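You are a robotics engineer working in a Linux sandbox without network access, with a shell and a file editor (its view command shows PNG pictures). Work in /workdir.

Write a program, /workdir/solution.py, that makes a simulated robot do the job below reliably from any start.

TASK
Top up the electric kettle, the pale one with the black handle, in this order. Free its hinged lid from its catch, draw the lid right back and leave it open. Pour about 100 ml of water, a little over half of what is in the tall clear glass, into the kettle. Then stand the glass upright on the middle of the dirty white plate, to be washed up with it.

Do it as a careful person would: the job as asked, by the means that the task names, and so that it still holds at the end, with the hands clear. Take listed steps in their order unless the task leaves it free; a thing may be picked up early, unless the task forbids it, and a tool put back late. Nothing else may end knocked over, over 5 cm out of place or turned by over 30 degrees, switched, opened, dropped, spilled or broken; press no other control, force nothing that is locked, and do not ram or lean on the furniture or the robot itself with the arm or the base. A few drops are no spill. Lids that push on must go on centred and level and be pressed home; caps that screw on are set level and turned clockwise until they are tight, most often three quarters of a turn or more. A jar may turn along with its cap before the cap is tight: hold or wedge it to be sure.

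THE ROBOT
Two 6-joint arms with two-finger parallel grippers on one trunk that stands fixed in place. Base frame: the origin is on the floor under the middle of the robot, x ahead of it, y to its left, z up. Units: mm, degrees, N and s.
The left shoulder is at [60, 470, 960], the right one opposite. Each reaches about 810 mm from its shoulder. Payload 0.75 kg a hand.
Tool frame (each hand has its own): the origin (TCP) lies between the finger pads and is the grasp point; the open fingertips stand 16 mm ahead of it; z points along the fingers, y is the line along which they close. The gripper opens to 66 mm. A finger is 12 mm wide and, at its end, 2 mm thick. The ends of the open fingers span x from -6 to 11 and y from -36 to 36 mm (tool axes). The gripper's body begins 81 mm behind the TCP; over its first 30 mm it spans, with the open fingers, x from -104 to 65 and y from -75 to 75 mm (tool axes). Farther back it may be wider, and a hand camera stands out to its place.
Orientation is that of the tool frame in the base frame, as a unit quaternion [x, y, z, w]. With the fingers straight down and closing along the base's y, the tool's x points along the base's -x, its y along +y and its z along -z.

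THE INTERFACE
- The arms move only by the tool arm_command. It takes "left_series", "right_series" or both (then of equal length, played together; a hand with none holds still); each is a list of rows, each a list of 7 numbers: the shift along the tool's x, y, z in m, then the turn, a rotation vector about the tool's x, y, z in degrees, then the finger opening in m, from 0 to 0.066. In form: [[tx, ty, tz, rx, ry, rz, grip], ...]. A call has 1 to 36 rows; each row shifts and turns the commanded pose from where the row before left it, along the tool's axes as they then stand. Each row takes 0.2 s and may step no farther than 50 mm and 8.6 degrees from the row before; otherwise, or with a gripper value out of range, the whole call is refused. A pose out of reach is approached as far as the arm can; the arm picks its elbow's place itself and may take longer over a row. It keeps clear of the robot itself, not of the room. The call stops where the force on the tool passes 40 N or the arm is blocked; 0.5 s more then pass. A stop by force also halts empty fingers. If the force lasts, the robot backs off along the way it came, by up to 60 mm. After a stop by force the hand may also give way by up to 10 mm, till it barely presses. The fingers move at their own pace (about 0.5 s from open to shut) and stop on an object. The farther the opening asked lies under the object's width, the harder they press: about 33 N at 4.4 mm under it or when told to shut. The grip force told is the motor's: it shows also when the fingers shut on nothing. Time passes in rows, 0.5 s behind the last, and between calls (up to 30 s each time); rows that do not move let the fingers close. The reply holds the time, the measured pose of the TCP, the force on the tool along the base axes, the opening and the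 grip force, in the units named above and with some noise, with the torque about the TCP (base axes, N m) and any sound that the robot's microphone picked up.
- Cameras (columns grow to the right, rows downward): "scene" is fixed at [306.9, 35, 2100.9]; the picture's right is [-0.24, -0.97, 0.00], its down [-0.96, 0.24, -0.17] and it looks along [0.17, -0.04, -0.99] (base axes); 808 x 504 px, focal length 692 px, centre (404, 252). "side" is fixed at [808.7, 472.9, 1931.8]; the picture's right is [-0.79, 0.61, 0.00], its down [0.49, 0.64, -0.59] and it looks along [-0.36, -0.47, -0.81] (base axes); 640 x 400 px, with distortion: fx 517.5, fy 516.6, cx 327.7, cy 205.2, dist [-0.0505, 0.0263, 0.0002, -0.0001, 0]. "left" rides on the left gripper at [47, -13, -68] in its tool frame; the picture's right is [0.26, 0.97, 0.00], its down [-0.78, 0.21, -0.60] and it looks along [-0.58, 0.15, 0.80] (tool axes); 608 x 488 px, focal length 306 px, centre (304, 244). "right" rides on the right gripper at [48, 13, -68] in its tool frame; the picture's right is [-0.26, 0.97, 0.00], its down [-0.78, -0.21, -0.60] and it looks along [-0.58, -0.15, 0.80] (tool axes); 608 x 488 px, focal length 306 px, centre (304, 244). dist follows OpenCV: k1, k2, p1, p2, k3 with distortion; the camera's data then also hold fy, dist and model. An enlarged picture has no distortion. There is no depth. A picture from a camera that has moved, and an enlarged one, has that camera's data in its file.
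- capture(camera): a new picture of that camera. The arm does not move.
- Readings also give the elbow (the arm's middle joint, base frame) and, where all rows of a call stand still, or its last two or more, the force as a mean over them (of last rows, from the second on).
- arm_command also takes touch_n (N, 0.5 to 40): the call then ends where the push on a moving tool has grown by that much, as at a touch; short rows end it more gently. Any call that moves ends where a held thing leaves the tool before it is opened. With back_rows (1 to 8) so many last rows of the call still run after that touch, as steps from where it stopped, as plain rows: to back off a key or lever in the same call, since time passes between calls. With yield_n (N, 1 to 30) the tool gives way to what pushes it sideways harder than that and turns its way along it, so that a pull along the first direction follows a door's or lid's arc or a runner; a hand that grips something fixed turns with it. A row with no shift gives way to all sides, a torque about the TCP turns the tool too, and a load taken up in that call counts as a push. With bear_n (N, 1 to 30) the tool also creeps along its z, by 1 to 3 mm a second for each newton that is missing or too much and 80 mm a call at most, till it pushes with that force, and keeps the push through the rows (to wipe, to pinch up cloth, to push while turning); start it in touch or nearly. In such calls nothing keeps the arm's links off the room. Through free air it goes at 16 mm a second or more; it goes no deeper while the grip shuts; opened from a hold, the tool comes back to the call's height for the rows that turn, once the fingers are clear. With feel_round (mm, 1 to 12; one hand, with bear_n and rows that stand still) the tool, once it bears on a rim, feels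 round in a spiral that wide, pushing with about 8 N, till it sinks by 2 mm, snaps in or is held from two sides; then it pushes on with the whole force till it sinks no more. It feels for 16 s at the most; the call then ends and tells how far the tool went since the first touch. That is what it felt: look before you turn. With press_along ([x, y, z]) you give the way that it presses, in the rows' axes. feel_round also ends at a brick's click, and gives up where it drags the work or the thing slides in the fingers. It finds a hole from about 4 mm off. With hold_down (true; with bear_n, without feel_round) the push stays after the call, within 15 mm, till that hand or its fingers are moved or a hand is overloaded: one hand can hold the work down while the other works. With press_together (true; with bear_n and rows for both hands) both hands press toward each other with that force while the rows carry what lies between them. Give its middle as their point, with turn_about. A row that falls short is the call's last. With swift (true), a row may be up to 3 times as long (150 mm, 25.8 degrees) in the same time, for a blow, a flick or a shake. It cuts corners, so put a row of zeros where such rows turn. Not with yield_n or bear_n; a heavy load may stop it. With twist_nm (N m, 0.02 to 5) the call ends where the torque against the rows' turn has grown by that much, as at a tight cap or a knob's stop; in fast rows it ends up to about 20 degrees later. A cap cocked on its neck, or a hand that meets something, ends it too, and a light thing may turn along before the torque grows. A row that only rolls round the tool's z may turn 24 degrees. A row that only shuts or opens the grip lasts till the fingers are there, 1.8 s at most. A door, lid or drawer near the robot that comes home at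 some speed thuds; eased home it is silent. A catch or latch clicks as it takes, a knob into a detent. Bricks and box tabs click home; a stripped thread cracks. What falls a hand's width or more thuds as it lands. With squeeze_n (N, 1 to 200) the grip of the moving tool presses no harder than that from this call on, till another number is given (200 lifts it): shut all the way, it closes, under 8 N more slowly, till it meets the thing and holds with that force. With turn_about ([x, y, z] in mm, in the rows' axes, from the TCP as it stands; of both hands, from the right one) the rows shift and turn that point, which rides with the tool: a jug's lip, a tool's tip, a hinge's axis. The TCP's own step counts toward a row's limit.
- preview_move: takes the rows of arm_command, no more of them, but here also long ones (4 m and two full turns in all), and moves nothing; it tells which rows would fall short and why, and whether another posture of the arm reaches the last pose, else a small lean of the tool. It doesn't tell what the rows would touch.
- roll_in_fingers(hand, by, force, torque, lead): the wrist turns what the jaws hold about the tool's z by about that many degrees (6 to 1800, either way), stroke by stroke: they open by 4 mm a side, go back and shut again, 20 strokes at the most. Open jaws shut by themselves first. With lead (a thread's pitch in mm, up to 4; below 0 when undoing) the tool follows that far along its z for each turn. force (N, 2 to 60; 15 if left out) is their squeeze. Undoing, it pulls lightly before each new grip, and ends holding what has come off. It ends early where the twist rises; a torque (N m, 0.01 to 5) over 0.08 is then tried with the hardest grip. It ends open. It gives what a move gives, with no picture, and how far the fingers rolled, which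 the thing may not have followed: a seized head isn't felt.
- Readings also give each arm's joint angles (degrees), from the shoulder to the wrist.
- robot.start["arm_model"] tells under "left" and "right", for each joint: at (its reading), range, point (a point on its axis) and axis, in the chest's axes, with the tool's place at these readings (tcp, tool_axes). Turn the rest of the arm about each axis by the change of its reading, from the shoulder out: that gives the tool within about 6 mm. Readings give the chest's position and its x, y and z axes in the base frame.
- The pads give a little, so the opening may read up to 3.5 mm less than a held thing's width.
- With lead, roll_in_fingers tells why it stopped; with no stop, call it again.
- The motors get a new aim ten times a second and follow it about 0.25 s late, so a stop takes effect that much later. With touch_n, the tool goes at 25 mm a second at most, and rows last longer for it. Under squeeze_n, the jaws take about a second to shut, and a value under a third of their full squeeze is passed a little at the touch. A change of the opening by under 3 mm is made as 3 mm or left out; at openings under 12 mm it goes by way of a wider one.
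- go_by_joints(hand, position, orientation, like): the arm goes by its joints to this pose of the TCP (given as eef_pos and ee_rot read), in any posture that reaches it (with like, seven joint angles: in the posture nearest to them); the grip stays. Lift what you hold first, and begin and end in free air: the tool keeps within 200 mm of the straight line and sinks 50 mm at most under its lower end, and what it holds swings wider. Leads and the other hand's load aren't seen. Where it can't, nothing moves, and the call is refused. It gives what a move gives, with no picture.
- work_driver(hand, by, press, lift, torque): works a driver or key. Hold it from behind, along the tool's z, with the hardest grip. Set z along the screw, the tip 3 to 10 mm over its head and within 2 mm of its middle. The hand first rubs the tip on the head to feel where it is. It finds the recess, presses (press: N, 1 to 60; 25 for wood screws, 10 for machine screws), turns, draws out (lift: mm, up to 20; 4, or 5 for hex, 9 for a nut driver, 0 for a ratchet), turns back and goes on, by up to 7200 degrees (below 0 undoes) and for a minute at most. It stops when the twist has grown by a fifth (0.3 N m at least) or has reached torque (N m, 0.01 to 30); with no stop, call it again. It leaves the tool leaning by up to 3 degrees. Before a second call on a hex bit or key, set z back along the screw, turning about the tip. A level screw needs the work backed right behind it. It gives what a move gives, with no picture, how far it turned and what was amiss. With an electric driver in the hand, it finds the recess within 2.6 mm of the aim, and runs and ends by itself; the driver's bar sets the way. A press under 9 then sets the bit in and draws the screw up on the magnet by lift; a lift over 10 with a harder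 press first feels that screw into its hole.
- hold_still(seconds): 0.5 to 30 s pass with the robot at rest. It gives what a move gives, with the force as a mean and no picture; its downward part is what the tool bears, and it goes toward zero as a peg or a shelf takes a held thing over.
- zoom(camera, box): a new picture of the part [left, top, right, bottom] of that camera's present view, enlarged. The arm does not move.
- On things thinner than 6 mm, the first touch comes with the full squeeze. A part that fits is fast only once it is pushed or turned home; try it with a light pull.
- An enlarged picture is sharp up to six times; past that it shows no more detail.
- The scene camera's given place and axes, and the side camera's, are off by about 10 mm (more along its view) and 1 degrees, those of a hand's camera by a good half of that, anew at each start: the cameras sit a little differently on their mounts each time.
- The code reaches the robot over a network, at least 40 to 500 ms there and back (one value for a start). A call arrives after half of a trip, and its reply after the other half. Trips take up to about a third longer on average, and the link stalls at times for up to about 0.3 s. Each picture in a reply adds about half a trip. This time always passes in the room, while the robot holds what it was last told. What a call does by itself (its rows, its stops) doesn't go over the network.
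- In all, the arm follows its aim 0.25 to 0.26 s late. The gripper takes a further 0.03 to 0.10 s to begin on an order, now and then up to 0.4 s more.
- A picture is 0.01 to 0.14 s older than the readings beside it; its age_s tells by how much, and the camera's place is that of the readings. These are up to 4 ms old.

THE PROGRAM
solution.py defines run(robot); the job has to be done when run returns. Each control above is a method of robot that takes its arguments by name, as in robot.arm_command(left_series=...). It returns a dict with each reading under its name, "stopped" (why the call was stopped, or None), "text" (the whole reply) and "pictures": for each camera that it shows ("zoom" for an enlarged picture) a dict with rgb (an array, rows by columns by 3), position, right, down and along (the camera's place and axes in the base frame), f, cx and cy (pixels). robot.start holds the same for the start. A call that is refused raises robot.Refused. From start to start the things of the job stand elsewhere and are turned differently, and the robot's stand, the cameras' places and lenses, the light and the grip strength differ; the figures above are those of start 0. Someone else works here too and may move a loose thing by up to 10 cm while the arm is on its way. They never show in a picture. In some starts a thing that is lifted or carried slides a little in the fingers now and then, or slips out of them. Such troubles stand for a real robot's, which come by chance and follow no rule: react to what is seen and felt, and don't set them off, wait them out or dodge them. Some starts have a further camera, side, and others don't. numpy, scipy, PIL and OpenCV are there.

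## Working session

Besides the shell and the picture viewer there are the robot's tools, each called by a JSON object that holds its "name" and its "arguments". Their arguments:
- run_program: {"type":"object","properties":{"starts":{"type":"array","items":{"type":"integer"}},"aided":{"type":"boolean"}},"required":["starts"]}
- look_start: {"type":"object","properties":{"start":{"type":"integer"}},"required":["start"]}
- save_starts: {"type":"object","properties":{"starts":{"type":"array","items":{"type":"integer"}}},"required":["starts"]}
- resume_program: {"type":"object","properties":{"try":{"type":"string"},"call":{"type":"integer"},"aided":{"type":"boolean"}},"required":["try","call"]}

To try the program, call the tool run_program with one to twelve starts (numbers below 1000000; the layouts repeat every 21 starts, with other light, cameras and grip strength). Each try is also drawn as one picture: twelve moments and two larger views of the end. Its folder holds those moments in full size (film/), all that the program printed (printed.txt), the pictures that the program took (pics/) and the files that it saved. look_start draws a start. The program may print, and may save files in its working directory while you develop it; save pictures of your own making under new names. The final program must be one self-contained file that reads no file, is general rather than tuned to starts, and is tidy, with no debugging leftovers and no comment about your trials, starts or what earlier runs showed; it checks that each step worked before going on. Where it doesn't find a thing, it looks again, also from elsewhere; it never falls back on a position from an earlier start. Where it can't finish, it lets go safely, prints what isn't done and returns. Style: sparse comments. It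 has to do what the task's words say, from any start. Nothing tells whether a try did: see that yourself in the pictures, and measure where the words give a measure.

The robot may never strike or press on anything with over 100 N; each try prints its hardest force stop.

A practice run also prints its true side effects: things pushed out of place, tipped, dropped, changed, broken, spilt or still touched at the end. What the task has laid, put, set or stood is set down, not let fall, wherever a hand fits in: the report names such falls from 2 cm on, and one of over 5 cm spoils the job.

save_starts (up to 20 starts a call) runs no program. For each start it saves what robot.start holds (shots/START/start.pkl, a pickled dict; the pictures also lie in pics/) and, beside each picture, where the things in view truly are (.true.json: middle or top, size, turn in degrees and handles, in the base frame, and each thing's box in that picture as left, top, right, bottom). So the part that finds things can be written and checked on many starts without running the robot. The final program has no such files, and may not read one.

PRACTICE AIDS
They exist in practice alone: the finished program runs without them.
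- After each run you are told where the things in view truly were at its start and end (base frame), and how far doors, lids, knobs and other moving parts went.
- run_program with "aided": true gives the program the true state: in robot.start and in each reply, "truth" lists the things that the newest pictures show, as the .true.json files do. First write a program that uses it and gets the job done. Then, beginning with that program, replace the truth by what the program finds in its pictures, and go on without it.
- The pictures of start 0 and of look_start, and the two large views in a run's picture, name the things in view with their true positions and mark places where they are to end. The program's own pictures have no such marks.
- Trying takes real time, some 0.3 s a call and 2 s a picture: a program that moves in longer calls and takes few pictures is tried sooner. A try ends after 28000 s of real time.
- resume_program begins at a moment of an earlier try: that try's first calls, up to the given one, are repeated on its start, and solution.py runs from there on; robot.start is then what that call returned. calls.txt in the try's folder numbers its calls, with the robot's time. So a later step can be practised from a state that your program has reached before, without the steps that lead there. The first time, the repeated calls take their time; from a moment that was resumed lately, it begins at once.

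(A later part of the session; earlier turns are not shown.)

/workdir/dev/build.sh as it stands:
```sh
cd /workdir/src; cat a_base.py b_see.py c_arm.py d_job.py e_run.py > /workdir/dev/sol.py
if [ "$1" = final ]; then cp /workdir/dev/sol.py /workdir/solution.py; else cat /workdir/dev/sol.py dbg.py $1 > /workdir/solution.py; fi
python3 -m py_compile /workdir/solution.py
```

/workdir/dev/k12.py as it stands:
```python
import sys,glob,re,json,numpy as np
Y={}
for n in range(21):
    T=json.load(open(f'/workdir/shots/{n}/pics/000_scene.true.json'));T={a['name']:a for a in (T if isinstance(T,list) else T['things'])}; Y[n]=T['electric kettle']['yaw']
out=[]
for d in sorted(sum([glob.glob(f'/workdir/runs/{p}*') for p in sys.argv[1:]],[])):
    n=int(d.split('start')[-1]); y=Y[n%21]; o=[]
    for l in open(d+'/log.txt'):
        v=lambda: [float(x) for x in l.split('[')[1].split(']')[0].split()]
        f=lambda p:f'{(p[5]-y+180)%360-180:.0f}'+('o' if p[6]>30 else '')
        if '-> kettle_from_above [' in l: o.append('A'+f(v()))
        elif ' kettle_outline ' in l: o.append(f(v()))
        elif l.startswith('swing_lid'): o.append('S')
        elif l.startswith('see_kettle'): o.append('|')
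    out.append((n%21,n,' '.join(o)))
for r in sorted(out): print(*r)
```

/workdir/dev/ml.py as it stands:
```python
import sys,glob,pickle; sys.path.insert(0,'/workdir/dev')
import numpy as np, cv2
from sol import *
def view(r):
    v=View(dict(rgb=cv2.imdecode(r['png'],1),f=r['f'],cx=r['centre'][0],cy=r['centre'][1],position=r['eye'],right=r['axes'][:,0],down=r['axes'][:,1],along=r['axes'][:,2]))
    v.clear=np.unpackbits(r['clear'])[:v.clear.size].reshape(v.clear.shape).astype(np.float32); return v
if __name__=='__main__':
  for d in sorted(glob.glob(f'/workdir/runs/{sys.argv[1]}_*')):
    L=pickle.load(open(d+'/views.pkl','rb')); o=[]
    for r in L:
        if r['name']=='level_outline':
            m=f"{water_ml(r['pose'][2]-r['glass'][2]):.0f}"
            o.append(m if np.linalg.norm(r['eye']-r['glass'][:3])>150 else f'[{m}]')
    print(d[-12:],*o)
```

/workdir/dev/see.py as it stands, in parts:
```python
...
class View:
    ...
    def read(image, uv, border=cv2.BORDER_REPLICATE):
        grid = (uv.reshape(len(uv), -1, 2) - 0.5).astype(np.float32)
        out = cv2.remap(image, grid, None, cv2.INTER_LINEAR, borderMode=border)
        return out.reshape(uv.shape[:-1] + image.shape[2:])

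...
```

```bash
cd /workdir; ls; wc -l src/*.py solution.py; sh dev/build.sh; python3 -c "import ast;ast.parse(open('solution.py').read())"
```

```text
__pycache__
dev
pics
runs
shots
solution.py
src
src_v18
src_v21
src_v28
src_v30
src_v31
src_v32
src_v34
start0
tab.py
   125 src/a_base.py
   457 src/b_see.py
   449 src/c_arm.py
   193 src/d_job.py
   113 src/dbg.py
   489 src/e_run.py
  1826 solution.py
  3652 total
```

```bash
cd /workdir; cat src/e_run.py
```

```text
# ---------------------------------------------------------------- the job

class Job:
    def __init__(self, robot):
        self.robot, self.room = robot, Room()
        self.left, self.right = self.arms = [Arm(robot, name, self.room) for name in ('left', 'right')]
        self.shifts = {}            # by thing: where a hand sees it, less where the scene camera does
        self.kettle_picture = None  # from above, when a hand last saw the kettle
        self.levels = []            # scores for the water's level, from each look since the glass was last tipped
        self.full_ml = None
        self.tipped = 0.0           # the farthest tilt so far
        self.stuck = []             # an arm for each time it held the glass and found no way to pour
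        self.todo = ['opening the lid', 'pouring the water', 'standing the glass on the plate']

    def other(self, arm):
        return self.right if arm is self.left else self.left

    def holder(self):
        return next((arm for arm in self.arms if arm.load is not None), None)

    def park(self, *arms):
        for arm in arms:
            arm.travel(PARKED)

    # ---- looking

    def overhead(self, point=None, half=None):
        """The scene camera's picture, or an enlarged part of it round a point."""
        whole = View(self.robot.capture(camera='scene')['pictures']['scene'])
        if point is None:
            return whole
        size = np.array(whole.rgb.shape[1::-1])
        span = np.minimum(size / size[1] * half * whole.f / np.linalg.norm(point - whole.eye), size / 2)
        middle = whole.project(point).clip(span, size - span)
        box = [int(v) for v in (*(middle - span), *(middle + span))]
        return View(self.robot.zoom(camera='scene', box=box)['pictures']['zoom'])

    def shift(self, name, size):
        return np.pad(self.shifts.get(name, next(iter(self.shifts.values()), np.zeros(3))), (0, size - 3))

    def kettle_from_above(self):
        """The kettle's pose by the scene camera, or None."""
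        near, value = find_body(self.overhead(), np.array([500, 0, COUNTER, 0, 0, 0, 0]), 520)
        if value < 0.68:
            return None
        view = self.overhead(near[:3] + 130 * UP, 170)
        return view.on_counter(find_kettle(view, near, 6), 170) + self.shift('kettle', 7)

    def plate_from_above(self):
        view = self.overhead()
        pose, value = find_plate(view, np.array([500, 0, COUNTER, 0, 0, 0]), 560, 18)
        return view.on_counter(pose, 24) + self.shift('plate', 6) if value > 0.8 else None

    def views_round(self, arm, foot, height, distance, dip):
        """Pictures of a place from a few viewpoints, and then of the places round it; each with its place."""
        if foot is None:
            foot = np.array([500, 150 * arm.side, COUNTER])
        for dx, dy in ((0, 0), (110, 0), (-110, 0), (0, -150), (0, 150), (0, -300), (0, 300)):
            place = foot[:3] + [dx, dy, 0]
            for q in itertools.islice(arm.viewpoints(place + height * UP, distance, dip), 0, 1 if dx or dy else 9, 4):
                try:
                    way = arm.route(q)
                except Trouble:
                    continue
                arm.travel(q, way)
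                yield arm.look(), place

    def learn_shift(self, name, above, pose):
        if above is not None and apart(above, pose) < (30 if self.shifts else 70):
            self.shifts[name] = self.shift(name, 3) + pose[:3] - above[:3]

    def see_kettle(self, arm, anew):
        """Look at the kettle till two looks agree; anew where it may stand elsewhere."""
        room, above = self.room, None
        if anew:
            self.park(*self.arms)
            above = self.kettle_from_above()
            if above is not None:
                room.kettle, room.doubtful = above, [above]
        looks = [] if room.kettle is None else [room.kettle]
        for view, place in self.views_round(arm, room.kettle, 150, 270, 32):
            bodies = [find_body(view, np.r_[place, 0, 0, 0, 0], 130)[0]]
            if room.kettle is not None and apart(bodies[0], room.kettle) > 8:
                bodies.append(np.pad(room.kettle[:3], (0, 4)))
            poses = [find_kettle(view, body, 4, room.kettle) for body in bodies]
            sharp = [sharpness(view, kettle_outline, pose, 0.72) for pose in poses]
            pose = poses[np.argmax(sharp)]
            if max(sharp) > 0.19:
                if any(alike(look, pose) for look in looks):
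                    room.kettle, room.doubtful, self.kettle_picture = pose, [], self.overhead()
                    return self.learn_shift('kettle', above, pose)
                looks.append(pose)
            room.doubtful = looks
        raise Trouble('the kettle is not found')

    def kettle_stays(self):
        """Whether the kettle and its lid look from above as they did when a hand last saw them."""
        kettle = self.room.kettle - self.shift('kettle', 7)
        top = np.concatenate([ring(62, RIM, 3), swing(ring(50, 200, 3)[None], kettle[6:])[0]]).reshape(-1, 3)
        return likeness(self.kettle_picture, self.overhead(), kettle[:3] + top @ rz(kettle[5]).T) > 0.55

    def see_plate(self):
        above = self.plate_from_above()
        if above is not None:
            self.room.plate = above
        for view, place in self.views_round(self.right, self.room.plate, 0, 380, 50):
            pose, _ = find_plate(view, np.r_[place, 0, 0, 0], 130, 4)
            if sharpness(view, plate_outline, pose) > 0.25:
                self.room.plate = pose
                return self.learn_shift('plate', above, pose)
        raise Trouble('the plate is not found')

    def could_stand(self, feet):
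        return self.room.kettle_gap((feet + 20 * UP)[None])[0] > 12

    def see_glass(self, arm):
        room = self.room
        last = room.glass
        if last is None:
            last = (room.plate[:3] + room.kettle[:3]) / 2 + 28 * unit(room.kettle[:3] - room.plate[:3])
        for view, place in self.views_round(arm, last, 70, 280, 33):
            pose = find_glass(view, np.r_[place, 0, 0, 0], 150, self.could_stand)
            room.glass = pose if sharpness(view, glass_outline, pose) > 0.17 else None
            if room.glass is not None:
                return self.levels.append(level_scores(view, pose))
        raise Trouble('the glass is not found')

    def survey(self):
        for arm in self.arms:
            arm.calibrate()
            self.park(arm)
        self.room.kettle = self.kettle_from_above()
        if self.room.kettle is None:
            self.see_kettle(self.left, False)
            self.park(self.left)
        self.see_plate()
        self.see_glass(self.right)

    # ---- the lid

    def open_lid(self):
        if self.room.glass is None or self.room.plate is None:
            self.survey()
        arm = self.left
        self.see_kettle(arm, True)
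        for attempt in range(5):
            if self.room.kettle[6] > LID_OPEN - 8:
                return
            plans = lid_plans(self.arms, self.room.kettle)
            if not plans or attempt == 4:
                break
            _, arm, pinch, parts = plans[attempt % len(plans)]
            self.park(self.other(arm))
            swung = self.swing_lid(arm, pinch, *parts, strict=0.85 ** attempt)
            self.see_kettle(arm, not swung)
        raise Trouble('the lid could not be opened')

    def swing_lid(self, arm, pinch, way_in, arc, way_out, strict):
        """Gives False where the kettle or its knob is not where it was seen."""
        room = self.room

        def follow(path, *pace):
            arm.follow(placed(room.kettle, path), *pace)

        arm.travel(arm.trace(placed(room.kettle, way_in + arc))[0])
        for station in way_in[:2]:
            follow([station])
            view = arm.look()
            pose = fit_kettle(view, room.kettle, 3)
            if sharpness(view, kettle_outline, pose) < 0.11 * strict or apart(pose, room.kettle) > 20:
                follow(way_in[:1])
                return False
            room.kettle = pose
        follow(way_in[1:2])
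        arm.settle()
        follow(way_in[2:] + arc[:1], 8)
        if pinch:
            arm.settle()
            arm.set_grip(0, squeeze_n=18)
            arm.wait(0.8)
            if not 17 < arm.opening < 30:
                arm.set_grip(WIDE, squeeze_n=200)
                follow(way_in[::-1])
                return False
        follow(arc[1:], 5, 3.5)
        room.kettle[6] = LID_OPEN
        if pinch:
            arm.set_grip(50, squeeze_n=200)
        follow(way_out, 12)
        arm.set_grip(WIDE)
        return True

    # ---- the glass

    def see_load(self, arm, water=False):
        """Look how the glass sits in the fingers, and maybe at the water in it."""
        view = arm.look(at_load=True)
        R = arm.R
        axis = R @ arm.load[1]
        lean = unit(np.cross(UP, axis)) * np.degrees(np.arccos(axis[2].clip(-1, 1)))
        pose = fit_held_glass(view, np.r_[arm.p + R @ arm.load[0], lean], arm.p, R[:, 1])
        if sharpness(view, held_outline, pose) > 0.08:
            arm.load = R.T @ (pose[:3] - arm.p), R.T @ spin(pose[3:]) @ UP
            if water:
                self.levels.append(level_scores(view, pose))

    def take(self, arm):
        """Get the glass into a hand; where that can't reach it, the other stands it nearer first."""
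        other = self.other(arm)
        if arm.load is not None:
            return
        in_reach = other.load is None and self.room.glass is not None and grasp_plan(arm, self.room.glass[:3])
        if in_reach and self.pick_up(arm):
            return
        if other.load is not None or self.pick_up(other):
            self.set_down(other, self.free_spot(other, arm))
        if not self.pick_up(arm):
            raise Trouble(f'the {arm.name} hand cannot get at the glass')

    def pick_up(self, arm):
        """Gives False where the glass stands out of this hand's reach."""
        self.park(self.other(arm))
        for attempt in range(4):
            self.see_glass(arm)
            plan = grasp_plan(arm, self.room.glass[:3])
            if plan is None:
                return False
            if self.grasp(arm, *plan[1:], strict=0.85 ** attempt):
                return True
        raise Trouble('the glass could not be taken')

    def grasp(self, arm, swerve, lifting_place, strict):
        """Close in on the glass, look by look, and lift it; gives False where it is not there or not held well."""
        room = self.room
        slide = lifting_place - room.glass[:3]

        def station(back, up=0):
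            return holding(arm, GRIP_LOAD, room.glass[:3] + UP * up, swerve, back)

        arm.travel(arm.usual(*station(115, 20)))
        for back, up, reach, sharp in ((115, 20, 12, 0.155), (66, 4, 6, 0.14), (34, 0, 3, 0.11)):
            arm.follow([station(back, up)])
            view = arm.look()
            pose = find_glass(view, room.glass, reach, self.could_stand)
            if sharpness(view, glass_outline, pose) < sharp * strict:
                arm.follow([station(115, 20)])
                return False
            room.glass = pose
        arm.follow([station(32)])
        arm.settle(2)
        arm.follow([station(0)], 8)
        arm.set_grip(0)
        if arm.opening < 50:
            arm.set_grip(WIDE)
            arm.follow([station(115, 20)], 12)
            return False
        arm.load, room.held = GRIP_LOAD, True
        self.see_load(arm)
        if slide.any():
            room.glass[:3] += slide
            arm.follow([station(0, 3)], 5)
        arm.follow([station(0, 50)], 10)
        self.see_load(arm)
        stalled = arm.goal[0][2] - arm.p[2] > 22
        if stalled:
            arm.strength *= 0.975
        if stalled or not arm.holds_well():
            self.lower(arm, room.glass[:3], swerve)
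        return arm.load is not None

    def carry(self, arm, goal):
        """Take the glass to a tool pose, looking at it on the way; gives False where it has slid and is not there."""
        for attempt in range(4):
            path, foot = carry_path(arm, goal), arm.load[0]
            try:
                for part in np.array_split(np.arange(len(path)), 1 + len(path) // 14):
                    arm.follow([path[i] for i in part], 10 if arm.strain([arm.q])[0] > 0.95 else 22, 4)
                    self.see_load(arm)
                    if np.linalg.norm(arm.load[0] - foot) > 15 and part[-1] < len(path) - 1:
                        return False
            except Short:
                arm.regain()
                continue
            if abs(arm.q[3] - arm.usual(*goal)[3]) < 100:
                return True
        return False

    def free_spot(self, giver, taker=None):
        """A free place on the counter where one hand can stand the glass and another pick it up."""
        room = self.room
        feet = [xyz(x, y, COUNTER) for x in room.front() + np.arange(5, 250, 20) for y in np.arange(-200, 200, 20)]
        feet = np.array(feet + [xyz(*room.glass[:2], COUNTER)] * bool(room.front() < room.glass[0]))
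        least, spot = np.inf, None
        for foot, gap in zip(feet, room.glass_gap(feet)):
            ways = stances(giver, foot) if gap > 20 else []
            if ways:
                cost = ways[0][0] + max(0, 70 - gap) / 15 + apart(foot, room.glass) / 200
                plan = grasp_plan(taker, foot) if taker and cost < least else [0]
                if plan and cost + plan[0] < least:
                    least, spot = cost + plan[0], foot
        if spot is None:
            raise Trouble('there is no free place for the glass')
        return spot

    def set_down(self, arm, foot, again=None):
        """Stand the glass on a foot; again gives that place anew, once the glass is over it."""
        for attempt in range(4):
            ways = stances(arm, foot, arm.load)
            if not ways:
                break
            there = self.carry(arm, holding(arm, arm.load, foot + 50 * UP, ways[0][1]))
            before, foot = foot, again() if again else foot
            if there and apart(before, foot) < 10:
                arm.follow([holding(arm, arm.load, foot + 16 * UP, ways[0][1])], 10)
                arm.settle()
                return self.lower(arm, foot, ways[0][1])
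        raise Trouble(f'the {arm.name} hand cannot stand the glass there')

    def lower(self, arm, foot, swerve):
        """Lower the glass till the hand stays behind its aim, let go and draw back."""
        def station(up, back=0):
            return holding(arm, load, foot + UP * up, swerve, back)

        load = arm.load
        for down in range(4, 35, 5):
            arm.follow([station(-down)], 3)
            short = arm.p[2] - arm.goal[0][2]
            if short > 5:
                break
        arm.load, self.room.held, self.room.glass = None, False, np.r_[foot, 0, 0, 0]
        foot = foot + UP * (short - down)
        arm.follow([station(-2)], 3)
        arm.set_grip(WIDE)
        arm.follow([station(5, 8), station(13, 45)], 8)
        arm.follow([station(25, 115)])

    # ---- pouring

    def pourer(self):
        """The arm that is to pour; the left one has to hand the glass over afterwards."""
        plans = {arm: pour_plans(arm, GRIP_LOAD) for arm in self.arms}
        costs = {arm: plans[arm][0][0] + 5 * self.stuck.count(arm) for arm in self.arms if plans[arm]}
        if len(costs) == 2:
            try:
                self.free_spot(self.left, self.right)
                if not grasp_plan(self.left, self.room.glass[:3]):
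                    self.free_spot(self.right, self.left)
                costs[self.left] += 3
            except Trouble:
                return self.right
        if not costs:
            raise Trouble('no hand can pour into the kettle')
        return min(costs, key=costs.get)

    def line_up(self, arm, pour=None):
        """Hold the glass upright beside the kettle's mouth, unless a pour has left it there; gives the way to pour."""
        for attempt in range(4):
            load, there = arm.load, True
            if pour is None:
                plans = pour_plans(arm, load)
                if not plans:
                    self.stuck.append(arm)
                    raise Trouble(f'the {arm.name} hand cannot pour')
                pour = plans[0][1]
                self.check_kettle()
                there = self.carry(arm, pour.pose(load, 0))
            arm.wait(2)
            self.see_load(arm, water=self.tipped > 0)
            if not arm.holds_well():
                break
            if there and np.linalg.norm(arm.load[0] - load[0]) < 9 + 4 * attempt:
                return pour
            pour = None
        raise Trouble('the glass slides in the fingers')

    def check_kettle(self):
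        if not self.kettle_stays():
            raise Trouble('the kettle or its lid has moved')

    def water_seen(self, expected, doubt):
        """The ml in the glass by its level, within some doubt of what is expected."""
        ml = np.array([water_ml(level) for level in LEVELS])
        score = sum(self.levels) / max(len(self.levels), 1)
        return ml[np.argmax(score - 0.1 * ((ml - expected) / doubt) ** 4)]

    def tip(self, arm, pour, target):
        """Tip the glass to a tilt, let the water run, and turn it upright again."""
        brim = min(max(tilt_keeping(self.full_ml), self.tipped), target) - 7
        self.check_kettle()
        try:
            arm.follow(pour.path(arm.load, 0, brim), 15, 4)
            self.see_load(arm)
            arm.follow([pour.pose(arm.load, brim)], 10)
            arm.settle()
            tilt = target - 1.5 + np.clip(brim - arm.tilt(), -3, 3)
            arm.follow(pour.path(arm.load, brim, tilt), 5, 0.7)
            for _ in range(3):
                more = min(target - arm.tilt(), 3)
                if more < 0.3:
                    break
                arm.follow(pour.path(arm.load, tilt, tilt + more), 5, 0.5)
                tilt += more
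            arm.wait(4)
        finally:
            if arm.load is not None:
                self.tipped, self.levels = max(self.tipped, arm.tilt()), []
                if arm.tilt() > brim:
                    arm.follow(pour.path(arm.load, arm.tilt(), brim)[1:], 10, 2.5)
                    arm.wait(1)
                arm.follow(pour.path(arm.load, min(arm.tilt(), brim), 0), 15, 4)

    def top_up(self):
        """Tip the glass as far as its shape says; then make up what its level shows missing."""
        arm = self.holder() or self.pourer()
        self.take(arm)
        self.full_ml = self.full_ml or self.water_seen(POUR_ML / 0.55, 40)
        pour, wanted = self.line_up(arm), self.full_ml - POUR_ML
        for attempt in range(4):
            by_tilt = min(self.full_ml, kept_at(self.tipped))
            missing = self.water_seen(by_tilt, 16) - wanted if self.tipped else POUR_ML
            keep = max(by_tilt - missing, wanted - 12)
            if missing < 10 or keep > by_tilt - 3 or attempt == 3:
                break
            self.tip(arm, pour, tilt_keeping(keep))
            pour = self.line_up(arm, pour)
        if abs(missing) > 20:
            print(f'Not done: the right amount of water ({POUR_ML - missing:.0f} ml were poured).')

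    # ---- the plate

    def plate_middle(self):
        above = self.plate_from_above()
        if above is not None and apart(above, self.room.plate) > 8:
            self.room.plate = above
        return self.room.plate[:3] + PLATE_FLOOR * UP

    def stand_glass(self):
        self.take(self.right)
        self.set_down(self.right, self.plate_middle(), self.plate_middle)
        self.see_glass(self.right)
        self.park(*self.arms)
        if apart(self.room.glass, self.plate_middle()) > 18:
            raise Trouble('the glass does not stand on the middle of the plate')

    # ---- all steps

    def let_go(self):
        """Stand the glass somewhere free, and take both hands away."""
        for arm in self.arms:
            if arm.lost:
                arm.regain()
        if self.holder():
            self.set_down(self.holder(), self.free_spot(self.holder()))
        for arm in self.arms:
            arm.back_off()
        self.park(*self.arms)

    def lid_stays_open(self):
        return self.kettle_picture is not None and self.room.kettle[6] > LID_OPEN - 8 and self.kettle_stays()

    def work(self):
        steps = dict(zip(self.todo, (self.open_lid, self.top_up, self.stand_glass)))
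        lid, trouble = self.todo[0], None
        for attempt in range(8):
            try:
                if trouble:
                    self.let_go()
                if lid not in self.todo and not self.lid_stays_open():
                    self.todo.insert(0, lid)
                while self.todo:
                    steps[self.todo[0]]()
                    del self.todo[0]
                if self.lid_stays_open():
                    return None
                trouble = 'the kettle or its lid has moved'
            except Exception as caught:
                trouble = str(caught) or type(caught).__name__
            self.let_go()
        return trouble


def run(robot):
    job = Job(robot)
    trouble = job.work()
    if trouble:
        print(f"Not done: {', '.join(job.todo) or 'the last check'} ({trouble}).")
```

{"name": "run_program", "arguments": {"starts": [1081,1102,1090,1091,1075,1071,1072,1073,1074,1076,1077,1078]}}

```text
start 1081: the program ran to its end; ended at 436 s after 234 calls; force stops 0; side effects: none; picture: runs/035_start1081/film.png
truly, at the start (base frame, mm): kettle lid middle [366.0, 103.0, 1109.0], turned to -0.0 degrees (shut 0.0, open 82.0); tall glass middle [409.0, -119.0, 985.0], turned -71.0 degrees; electric kettle middle [338.0, 103.0, 1008.0], turned -178.0 degrees; plate top [430.0, -370.0, 916.0], turned -90.0 degrees; dinner plate middle [430.0, -370.0, 922.0], turned -90.0 degrees; dial middle [570.0, 570.0, 958.0], turned to 0.0 degrees (shut 0.0, open 355.0); kettle switch middle [310.0, 199.0, 932.0], turned to -0.0 degrees (shut 0.0, open 14.0); dish brush middle [560.0, -555.0, 930.0], turned -82.0 degrees; kitchen timer middle [570.0, 570.0, 927.0], turned -65.0 degrees; fork middle [625.0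, -555.0, 921.0], turned -87.0 degrees; cutlery drawer middle [489.0, -468.0, 774.0], slid to 0.0 (shut 0.0, open 420.0)
truly, at the end (base frame, mm): kettle lid middle [317.0, 102.0, 1166.0], turned to 81.8 degrees (shut 0.0, open 82.0); tall glass middle [428.0, -371.0, 991.0], turned -10.0 degrees; electric kettle middle [339.0, 104.0, 1008.0], turned -176.0 degrees; plate top [430.0, -370.0, 916.0], turned -90.0 degrees; dinner plate middle [430.0, -370.0, 922.0], turned -90.0 degrees; dial middle [570.0, 570.0, 958.0], turned to 0.0 degrees (shut 0.0, open 355.0); dish brush middle [560.0, -555.0, 930.0], turned -82.0 degrees; kitchen timer middle [570.0, 570.0, 927.0], turned -65.0 degrees; kettle switch middle [308.0, 199.0, 932.0], turned to 0.0 degrees (shut 0.0, open 14.0); fork middle [625.0, -555.0, 921.0], turned -87.0 degrees
truly, parts that move: kettle lid turns from 0 (shut) to 82 (open) degrees: -0 at the start, -0 to 82 on the way, 81.8 at the end; dial turns from 0 (shut) to 355 (open) degrees: 0 at the start, 0 to 0 on the way, 0 at the end; kettle switch turns from 0 (shut) to 14 (open) degrees: -0 at the start, -0 to -0 on the way, 0 at the end; cutlery drawer slides from 0 (shut) to 420 (open) mm: 0 at the start, 0 to 0 on the way, 0 at the end
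swing_lid:l grasp:r set_down:r grasp:l 176ml tip:l 80ml(t78.2 m69) set_down:l grasp:r set_down:r

start 1102: the program ran to its end; ended at 562 s after 271 calls; force stops 0; side effects: none; picture: runs/035_start1102/film.png
truly, at the start (base frame, mm): kettle lid middle [366.0, 103.0, 1109.0], turned to -0.0 degrees (shut 0.0, open 82.0); tall glass middle [409.0, -119.0, 985.0], turned -71.0 degrees; electric kettle middle [338.0, 103.0, 1008.0], turned -178.0 degrees; plate top [430.0, -370.0, 916.0], turned -90.0 degrees; dinner plate middle [430.0, -370.0, 922.0], turned -90.0 degrees; dial middle [570.0, 570.0, 958.0], turned to 0.0 degrees (shut 0.0, open 355.0); kettle switch middle [310.0, 199.0, 932.0], turned to -0.0 degrees (shut 0.0, open 14.0); dish brush middle [560.0, -555.0, 930.0], turned -82.0 degrees; kitchen timer middle [570.0, 570.0, 927.0], turned -65.0 degrees; fork middle [625.0, -555.0, 921.0], turned -87.0 degrees; cutlery drawer middle [489.0, -468.0, 774.0], slid to 0.0 (shut 0.0, open 420.0)
truly, at the end (base frame, mm): kettle lid middle [316.0, 100.0, 1166.0], turned to 81.8 degrees (shut 0.0, open 82.0); tall glass middle [428.0, -373.0, 991.0], turned -8.0 degrees; electric kettle middle [337.0, 103.0, 1008.0], turned -176.0 degrees; plate top [430.0, -370.0, 916.0], turned -90.0 degrees; dinner plate middle [430.0, -370.0, 922.0], turned -90.0 degrees; dial middle [570.0, 570.0, 958.0], turned to 0.0 degrees (shut 0.0, open 355.0); dish brush middle [560.0, -555.0, 930.0], turned -82.0 degrees; kitchen timer middle [570.0, 570.0, 927.0], turned -65.0 degrees; kettle switch middle [306.0, 197.0, 932.0], turned to 0.0 degrees (shut 0.0, open 14.0); fork middle [625.0, -555.0, 921.0], turned -87.0 degrees
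truly, parts that move: kettle lid turns from 0 (shut) to 82 (open) degrees: -0 at the start, -0 to 82 on the way, 81.8 at the end; dial turns from 0 (shut) to 355 (open) degrees: 0 at the start, 0 to 0 on the way, 0 at the end; kettle switch turns from 0 (shut) to 14 (open) degrees: -0 at the start, -0 to -0 on the way, 0 at the end; cutlery drawer slides from 0 (shut) to 420 (open) mm: 0 at the start, 0 to 0 on the way, 0 at the end
swing_lid:l grasp:r! grasp:r set_down:r grasp:l 176ml tip:l 82ml(t78.2 m69) set_down:l grasp:r set_down:r

start 1090: the program ran to its end; ended at 286 s after 152 calls; force stops 0; side effects: none; picture: runs/035_start1090/film.png
truly, at the start (base frame, mm): kettle lid middle [459.0, -8.0, 1109.0], turned to -0.0 degrees (shut 0.0, open 82.0); tall glass middle [390.0, -185.0, 985.0], turned -13.0 degrees; electric kettle middle [450.0, 18.0, 1008.0], turned 111.0 degrees; plate top [430.0, -370.0, 916.0], turned -90.0 degrees; dinner plate middle [430.0, -370.0, 922.0], turned -90.0 degrees; dial middle [570.0, 570.0, 958.0], turned to 0.0 degrees (shut 0.0, open 355.0); dish brush middle [560.0, -555.0, 930.0], turned -82.0 degrees; kitchen timer middle [570.0, 570.0, 927.0], turned -65.0 degrees; fork middle [625.0, -555.0, 921.0], turned -87.0 degrees; cutlery drawer middle [489.0, -468.0, 774.0], slid to 0.0 (shut 0.0, open 420.0)
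truly, at the end (base frame, mm): kettle lid middle [442.0, 37.0, 1166.0], turned to 81.8 degrees (shut 0.0, open 82.0); tall glass middle [429.0, -371.0, 991.0], turned 11.0 degrees; electric kettle middle [450.0, 17.0, 1008.0], turned 111.0 degrees; plate top [430.0, -370.0, 916.0], turned -90.0 degrees; dinner plate middle [430.0, -370.0, 922.0], turned -90.0 degrees; dial middle [570.0, 570.0, 958.0], turned to 0.0 degrees (shut 0.0, open 355.0); dish brush middle [560.0, -555.0, 930.0], turned -82.0 degrees; kitchen timer middle [570.0, 570.0, 927.0], turned -65.0 degrees; fork middle [625.0, -555.0, 921.0], turned -87.0 degrees
truly, parts that move: kettle lid turns from 0 (shut) to 82 (open) degrees: -0 at the start, -0 to 82 on the way, 81.8 at the end; dial turns from 0 (shut) to 355 (open) degrees: 0 at the start, 0 to 0 on the way, 0 at the end; cutlery drawer slides from 0 (shut) to 420 (open) mm: 0 at the start, 0 to 0 on the way, 0 at the end; kettle switch turns from 0 (shut) to 14 (open) degrees: -0 at the start, -0 to -0 on the way, 0 at the end
swing_lid:r grasp:r 175ml tip:r 63ml(t78.3 m68) set_down:r

start 1091: the program ran to its end; ended at 323 s after 154 calls; force stops 0; side effects: none; picture: runs/035_start1091/film.png
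truly, at the start (base frame, mm): kettle lid middle [382.0, 110.0, 1109.0], turned to -0.0 degrees (shut 0.0, open 82.0); tall glass middle [481.0, -110.0, 985.0], turned -89.0 degrees; electric kettle middle [410.0, 109.0, 1008.0], turned 1.0 degrees; plate top [430.0, -370.0, 916.0], turned -90.0 degrees; dinner plate middle [430.0, -370.0, 922.0], turned -90.0 degrees; dial middle [570.0, 570.0, 958.0], turned to 0.0 degrees (shut 0.0, open 355.0); dish brush middle [560.0, -555.0, 930.0], turned -82.0 degrees; kitchen timer middle [570.0, 570.0, 927.0], turned -65.0 degrees; fork middle [625.0, -555.0, 921.0], turned -87.0 degrees; cutlery drawer middle [489.0, -468.0, 774.0], slid to 0.0 (shut 0.0, open 420.0)
truly, at the end (base frame, mm): kettle lid middle [431.0, 109.0, 1166.0], turned to 81.9 degrees (shut 0.0, open 82.0); tall glass middle [424.0, -375.0, 991.0], turned -83.0 degrees; electric kettle middle [410.0, 110.0, 1008.0], turned -3.0 degrees; plate top [430.0, -370.0, 916.0], turned -90.0 degrees; dinner plate middle [430.0, -370.0, 922.0], turned -90.0 degrees; dial middle [570.0, 570.0, 958.0], turned to 0.0 degrees (shut 0.0, open 355.0); dish brush middle [560.0, -555.0, 930.0], turned -82.0 degrees; kitchen timer middle [570.0, 570.0, 927.0], turned -65.0 degrees; fork middle [625.0, -555.0, 921.0], turned -87.0 degrees
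truly, parts that move: kettle lid turns from 0 (shut) to 82 (open) degrees: -0 at the start, -0 to 82 on the way, 81.9 at the end; dial turns from 0 (shut) to 355 (open) degrees: 0 at the start, 0 to 0 on the way, 0 at the end; cutlery drawer slides from 0 (shut) to 420 (open) mm: 0 at the start, 0 to 0 on the way, 0 at the end; kettle switch turns from 0 (shut) to 14 (open) degrees: -0 at the start, -0 to -0 on the way, 0 at the end
swing_lid:l grasp:r 178ml tip:r 68ml(t77.9 m72) set_down:r

start 1075: the program ran to its end; ended at 455 s after 216 calls; force stops 0; side effects: none; picture: runs/035_start1075/film.png
truly, at the start (base frame, mm): kettle lid middle [411.0, 102.0, 1109.0], turned to -0.0 degrees (shut 0.0, open 82.0); tall glass middle [438.0, -144.0, 985.0], turned 158.0 degrees; electric kettle middle [428.0, 79.0, 1008.0], turned -53.0 degrees; plate top [430.0, -370.0, 916.0], turned -90.0 degrees; dinner plate middle [430.0, -370.0, 922.0], turned -90.0 degrees; dial middle [570.0, 570.0, 958.0], turned to 0.0 degrees (shut 0.0, open 355.0); dish brush middle [560.0, -555.0, 930.0], turned -82.0 degrees; kitchen timer middle [570.0, 570.0, 927.0], turned -65.0 degrees; fork middle [625.0, -555.0, 921.0], turned -87.0 degrees; cutlery drawer middle [489.0, -468.0, 774.0], slid to 0.0 (shut 0.0, open 420.0)
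truly, at the end (base frame, mm): kettle lid middle [444.0, 66.0, 1166.0], turned to 81.9 degrees (shut 0.0, open 82.0); tall glass middle [428.0, -369.0, 991.0], turned 92.0 degrees; electric kettle middle [430.0, 84.0, 1008.0], turned -54.0 degrees; plate top [430.0, -370.0, 916.0], turned -90.0 degrees; dinner plate middle [430.0, -370.0, 922.0], turned -90.0 degrees; dial middle [570.0, 570.0, 958.0], turned to 0.0 degrees (shut 0.0, open 355.0); dish brush middle [560.0, -555.0, 930.0], turned -82.0 degrees; kitchen timer middle [570.0, 570.0, 927.0], turned -65.0 degrees; fork middle [625.0, -555.0, 921.0], turned -87.0 degrees
truly, parts that move: kettle lid turns from 0 (shut) to 82 (open) degrees: -0 at the start, -0 to 82 on the way, 81.9 at the end; dial turns from 0 (shut) to 355 (open) degrees: 0 at the start, 0 to 0 on the way, 0 at the end; cutlery drawer slides from 0 (shut) to 420 (open) mm: 0 at the start, 0 to 0 on the way, 0 at the end; kettle switch turns from 0 (shut) to 14 (open) degrees: -0 at the start, -0 to -0 on the way, 0 at the end
swing_lid:r grasp:l 177ml tip:l 72ml(t78.3 m68) set_down:l grasp:r set_down:r

start 1071: the program ran to its end; ended at 402 s after 209 calls; force stops 0; side effects: none; picture: runs/035_start1071/film.png
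truly, at the start (base frame, mm): kettle lid middle [582.0, 210.0, 1109.0], turned to -0.0 degrees (shut 0.0, open 82.0); tall glass middle [626.0, -21.0, 985.0], turned -46.0 degrees; electric kettle middle [588.0, 182.0, 1008.0], turned -76.0 degrees; plate top [558.0, -247.0, 916.0], turned -84.0 degrees; dinner plate middle [558.0, -247.0, 922.0], turned -84.0 degrees
truly, at the end (base frame, mm): kettle lid middle [596.0, 160.0, 1166.0], turned to 82.0 degrees (shut 0.0, open 82.0); tall glass middle [559.0, -248.0, 991.0], turned -70.0 degrees; electric kettle middle [589.0, 181.0, 1008.0], turned -75.0 degrees; plate top [558.0, -247.0, 916.0], turned -84.0 degrees; dinner plate middle [558.0, -247.0, 922.0], turned -84.0 degrees
truly, parts that move: kettle lid turns from 0 (shut) to 82 (open) degrees: -0 at the start, -0 to 82 on the way, 82 at the end; kettle switch turns from 0 (shut) to 14 (open) degrees: -0 at the start, -0 to -0 on the way, 0 at the end; cutlery drawer slides from 0 (shut) to 420 (open) mm: 0 at the start, 0 to 0 on the way, 0 at the end; dial turns from 0 (shut) to 355 (open) degrees: 0 at the start, 0 to 0 on the way, 0 at the end
swing_lid:l grasp:l! grasp:l 177ml tip:l 68ml(t78.3 m68) set_down:l grasp:r set_down:r

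start 1072: the program ran to its end; ended at 445 s after 253 calls; force stops 0; side effects: none; picture: runs/035_start1072/film.png
truly, at the start (base frame, mm): kettle lid middle [589.0, 206.0, 1109.0], turned to -0.0 degrees (shut 0.0, open 82.0); tall glass middle [591.0, -119.0, 985.0], turned 101.0 degrees; electric kettle middle [580.0, 179.0, 1008.0], turned -106.0 degrees; plate top [530.0, -370.0, 916.0], turned -90.0 degrees; dinner plate middle [530.0, -370.0, 922.0], turned -90.0 degrees; kettle switch middle [481.0, 182.0, 932.0], turned to -0.0 degrees (shut 0.0, open 14.0); dial middle [670.0, 570.0, 958.0], turned to 0.0 degrees (shut 0.0, open 355.0); dish brush middle [660.0, -555.0, 930.0], turned -82.0 degrees; kitchen timer middle [670.0, 570.0, 927.0], turned -65.0 degrees
truly, at the end (base frame, mm): kettle lid middle [577.0, 157.0, 1166.0], turned to 82.0 degrees (shut 0.0, open 82.0); tall glass middle [527.0, -374.0, 991.0], turned 71.0 degrees; electric kettle middle [582.0, 178.0, 1008.0], turned -106.0 degrees; plate top [530.0, -370.0, 916.0], turned -90.0 degrees; dinner plate middle [530.0, -370.0, 922.0], turned -90.0 degrees; dial middle [670.0, 570.0, 958.0], turned to 0.0 degrees (shut 0.0, open 355.0)
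truly, parts that move: kettle lid turns from 0 (shut) to 82 (open) degrees: -0 at the start, -0 to 82 on the way, 82 at the end; kettle switch turns from 0 (shut) to 14 (open) degrees: -0 at the start, -0 to -0 on the way, 0 at the end; dial turns from 0 (shut) to 355 (open) degrees: 0 at the start, 0 to 0 on the way, 0 at the end
swing_lid:l grasp:r! grasp:r set_down:r grasp:l 177ml tip:l 71ml(t78.3 m69) set_down:l grasp:r set_down:r

start 1073: the program ran to its end; ended at 384 s after 209 calls; force stops 0; side effects: none; picture: runs/035_start1073/film.png
truly, at the start (base frame, mm): kettle lid middle [524.0, 277.0, 1109.0], turned to -0.0 degrees (shut 0.0, open 82.0); tall glass middle [577.0, -19.0, 985.0], turned 53.0 degrees; electric kettle middle [501.0, 260.0, 1008.0], turned -141.0 degrees; plate top [530.0, -270.0, 916.0], turned -90.0 degrees; kettle switch middle [422.0, 321.0, 932.0], turned to -0.0 degrees (shut 0.0, open 14.0); dinner plate middle [530.0, -270.0, 922.0], turned -90.0 degrees; dish brush middle [660.0, -455.0, 930.0], turned -82.0 degrees
truly, at the end (base frame, mm): kettle lid middle [486.0, 248.0, 1166.0], turned to 81.8 degrees (shut 0.0, open 82.0); tall glass middle [526.0, -271.0, 991.0], turned -2.0 degrees; electric kettle middle [502.0, 263.0, 1008.0], turned -140.0 degrees; plate top [530.0, -270.0, 916.0], turned -90.0 degrees; kettle switch middle [421.0, 321.0, 932.0], turned to 0.0 degrees (shut 0.0, open 14.0); dinner plate middle [530.0, -270.0, 922.0], turned -90.0 degrees; dish brush middle [660.0, -455.0, 930.0], turned -82.0 degrees
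truly, parts that move: kettle lid turns from 0 (shut) to 82 (open) degrees: -0 at the start, -0 to 82 on the way, 81.8 at the end; kettle switch turns from 0 (shut) to 14 (open) degrees: -0 at the start, -0 to -0 on the way, 0 at the end; cutlery drawer slides from 0 (shut) to 420 (open) mm: 0 at the start, 0 to 0 on the way, 0 at the end; dial turns from 0 (shut) to 355 (open) degrees: 0 at the start, 0 to 0 on the way, 0 at the end
swing_lid:l grasp:l 177ml tip:l 71ml(t78.2 m70) set_down:l grasp:r set_down:r

start 1074: the program ran to its end; ended at 403 s after 221 calls; force stops 0; side effects: none; picture: runs/035_start1074/film.png
truly, at the start (base frame, mm): kettle lid middle [585.0, 238.0, 1109.0], turned to -0.0 degrees (shut 0.0, open 82.0); tall glass middle [559.0, 33.0, 985.0], turned 123.0 degrees; electric kettle middle [609.0, 223.0, 1008.0], turned -30.0 degrees; plate top [580.0, -220.0, 916.0], turned -90.0 degrees; dinner plate middle [580.0, -220.0, 922.0], turned -90.0 degrees
truly, at the end (base frame, mm): kettle lid middle [631.0, 212.0, 1166.0], turned to 81.8 degrees (shut 0.0, open 82.0); tall glass middle [579.0, -221.0, 991.0], turned 89.0 degrees; electric kettle middle [612.0, 222.0, 1008.0], turned -30.0 degrees; plate top [580.0, -220.0, 916.0], turned -90.0 degrees
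truly, parts that move: kettle lid turns from 0 (shut) to 82 (open) degrees: -0 at the start, -0 to 82 on the way, 81.8 at the end; kettle switch turns from 0 (shut) to 14 (open) degrees: -0 at the start, -0 to -0 on the way, 0 at the end; dial turns from 0 (shut) to 355 (open) degrees: 0 at the start, 0 to 0 on the way, 0 at the end
swing_lid:l grasp:l! grasp:l 178ml tip:l 73ml(t78.2 m69) set_down:l grasp:r set_down:r

start 1076: the program ran to its end; ended at 397 s after 186 calls; force stops 0; side effects: none; picture: runs/035_start1076/film.png
truly, at the start (base frame, mm): kettle lid middle [505.0, 238.0, 1109.0], turned to -0.0 degrees (shut 0.0, open 82.0); tall glass middle [623.0, -15.0, 985.0], turned -67.0 degrees; electric kettle middle [533.0, 241.0, 1008.0], turned 8.0 degrees; plate top [530.0, -270.0, 916.0], turned -90.0 degrees; dinner plate middle [530.0, -270.0, 922.0], turned -90.0 degrees; dish brush middle [660.0, -455.0, 930.0], turned -82.0 degrees
truly, at the end (base frame, mm): kettle lid middle [556.0, 245.0, 1166.0], turned to 82.0 degrees (shut 0.0, open 82.0); tall glass middle [529.0, -272.0, 991.0], turned -119.0 degrees; electric kettle middle [534.0, 241.0, 1008.0], turned 8.0 degrees; plate top [530.0, -270.0, 916.0], turned -90.0 degrees; dinner plate middle [530.0, -270.0, 922.0], turned -90.0 degrees; dish brush middle [660.0, -455.0, 930.0], turned -82.0 degrees
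truly, parts that move: kettle lid turns from 0 (shut) to 82 (open) degrees: -0 at the start, -0 to 82 on the way, 82 at the end; kettle switch turns from 0 (shut) to 14 (open) degrees: -0 at the start, -0 to -0 on the way, 0 at the end; cutlery drawer slides from 0 (shut) to 420 (open) mm: 0 at the start, 0 to 0 on the way, 0 at the end
swing_lid:l grasp:l 175ml tip:l 74ml(t78.3 m68) set_down:l grasp:r set_down:r

start 1077: the program ran to its end; ended at 382 s after 182 calls; force stops 0; side effects: none; picture: runs/035_start1077/film.png
truly, at the start (base frame, mm): kettle lid middle [569.0, 190.0, 1109.0], turned to -0.0 degrees (shut 0.0, open 82.0); tall glass middle [557.0, -41.0, 985.0], turned 82.0 degrees; electric kettle middle [563.0, 218.0, 1008.0], turned 102.0 degrees; plate top [530.0, -270.0, 916.0], turned -90.0 degrees; dinner plate middle [530.0, -270.0, 922.0], turned -90.0 degrees; dish brush middle [660.0, -455.0, 930.0], turned -82.0 degrees
truly, at the end (base frame, mm): kettle lid middle [556.0, 240.0, 1166.0], turned to 81.8 degrees (shut 0.0, open 82.0); tall glass middle [527.0, -273.0, 991.0], turned 45.0 degrees; electric kettle middle [561.0, 219.0, 1008.0], turned 102.0 degrees; plate top [530.0, -270.0, 916.0], turned -90.0 degrees; dinner plate middle [530.0, -270.0, 922.0], turned -90.0 degrees; dish brush middle [660.0, -455.0, 930.0], turned -82.0 degrees
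truly, parts that move: kettle lid turns from 0 (shut) to 82 (open) degrees: -0 at the start, -0 to 82 on the way, 81.8 at the end; kettle switch turns from 0 (shut) to 14 (open) degrees: -0 at the start, -0 to -0 on the way, 0 at the end; dial turns from 0 (shut) to 355 (open) degrees: 0 at the start, 0 to 0 on the way, 0 at the end
swing_lid:l grasp:l 175ml tip:l 69ml(t78.1 m71) set_down:l grasp:r set_down:r

start 1078: the program ran to its end; ended at 311 s after 159 calls; force stops 0; side effects: none; picture: runs/035_start1078/film.png
truly, at the start (base frame, mm): kettle lid middle [367.0, 38.0, 1109.0], turned to -0.0 degrees (shut 0.0, open 82.0); tall glass middle [519.0, -167.0, 985.0], turned 144.0 degrees; electric kettle middle [390.0, 54.0, 1008.0], turned 37.0 degrees; plate top [430.0, -370.0, 916.0], turned -90.0 degrees; dinner plate middle [430.0, -370.0, 922.0], turned -90.0 degrees; dial middle [570.0, 570.0, 958.0], turned to 0.0 degrees (shut 0.0, open 355.0); dish brush middle [560.0, -555.0, 930.0], turned -82.0 degrees; kitchen timer middle [570.0, 570.0, 927.0], turned -65.0 degrees; fork middle [625.0, -555.0, 921.0], turned -87.0 degrees; cutlery drawer middle [489.0, -468.0, 774.0], slid to 0.0 (shut 0.0, open 420.0)
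truly, at the end (base frame, mm): kettle lid middle [405.0, 67.0, 1166.0], turned to 82.0 degrees (shut 0.0, open 82.0); tall glass middle [430.0, -371.0, 991.0], turned 96.0 degrees; electric kettle middle [388.0, 54.0, 1008.0], turned 38.0 degrees; plate top [430.0, -370.0, 916.0], turned -90.0 degrees; dinner plate middle [430.0, -370.0, 922.0], turned -90.0 degrees; dial middle [570.0, 570.0, 958.0], turned to 0.0 degrees (shut 0.0, open 355.0); kitchen timer middle [570.0, 570.0, 927.0], turned -65.0 degrees; dish brush middle [560.0, -555.0, 930.0], turned -82.0 degrees; fork middle [625.0, -555.0, 921.0], turned -87.0 degrees
truly, parts that move: kettle lid turns from 0 (shut) to 82 (open) degrees: -0 at the start, -0 to 82 on the way, 82 at the end; dial turns from 0 (shut) to 355 (open) degrees: 0 at the start, 0 to 0 on the way, 0 at the end; cutlery drawer slides from 0 (shut) to 420 (open) mm: 0 at the start, 0 to 0 on the way, 0 at the end; kettle switch turns from 0 (shut) to 14 (open) degrees: -0 at the start, -0 to -0 on the way, 0 at the end
swing_lid:l grasp:r 176ml tip:r 70ml(t78.2 m69) set_down:r
```

```bash
cd /workdir; python3 dev/k12.py 035; python3 dev/ml.py 035
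```

```text
0 1071 A2 | A2 -1 -1 S -1 0 | 1o
1 1072 A-1 | A-1 1 0 S -1 1 | 0o 0o
2 1073 A-1 | A-1 2 2 S 4 3 | 1o 2o
3 1074 A-0 | A-0 -2 S -1 3 | -1o -1o
4 1075 A-4o | A-3o -3 -3 0 0 S 1 4 | 1o 1o
5 1076 A-0 | A-0 -3 S 3 4 | -1o
6 1077 A0 | A0 -0 -0 S 1 0 | 1o
7 1078 A-1 | A-1 -1 -1 S -1 1 | -2o
10 1081 A-0 | A-0 3 S 1 1 | 2o
10 1102 A9o | A-1o 3 -0 S 1 3 | 1o 4o
19 1090 A-1 | A-1 -0 -0 S 1 1 | 1o
20 1091 A-0 | A-0 0 -0 S -2 -2 | -5o
35_start1071 178 176 177 [68] 80 79
35_start1072 178 177 177 176 [43] 78 77
35_start1073 177 176 [71] 87 86
35_start1074 176 180 179 [73] 79 78
35_start1075 177 177 [72] 80 79
35_start1076 175 175 [74] 76 73
35_start1077 176 175 [69] 72 69
35_start1078 178 175 [70] 71
35_start1081 177 175 175 [80] 85 82
35_start1090 175 176 [63] 69
35_start1091 177 178 [68] 76
35_start1102 175 176 175 82 [82] 95 92
```

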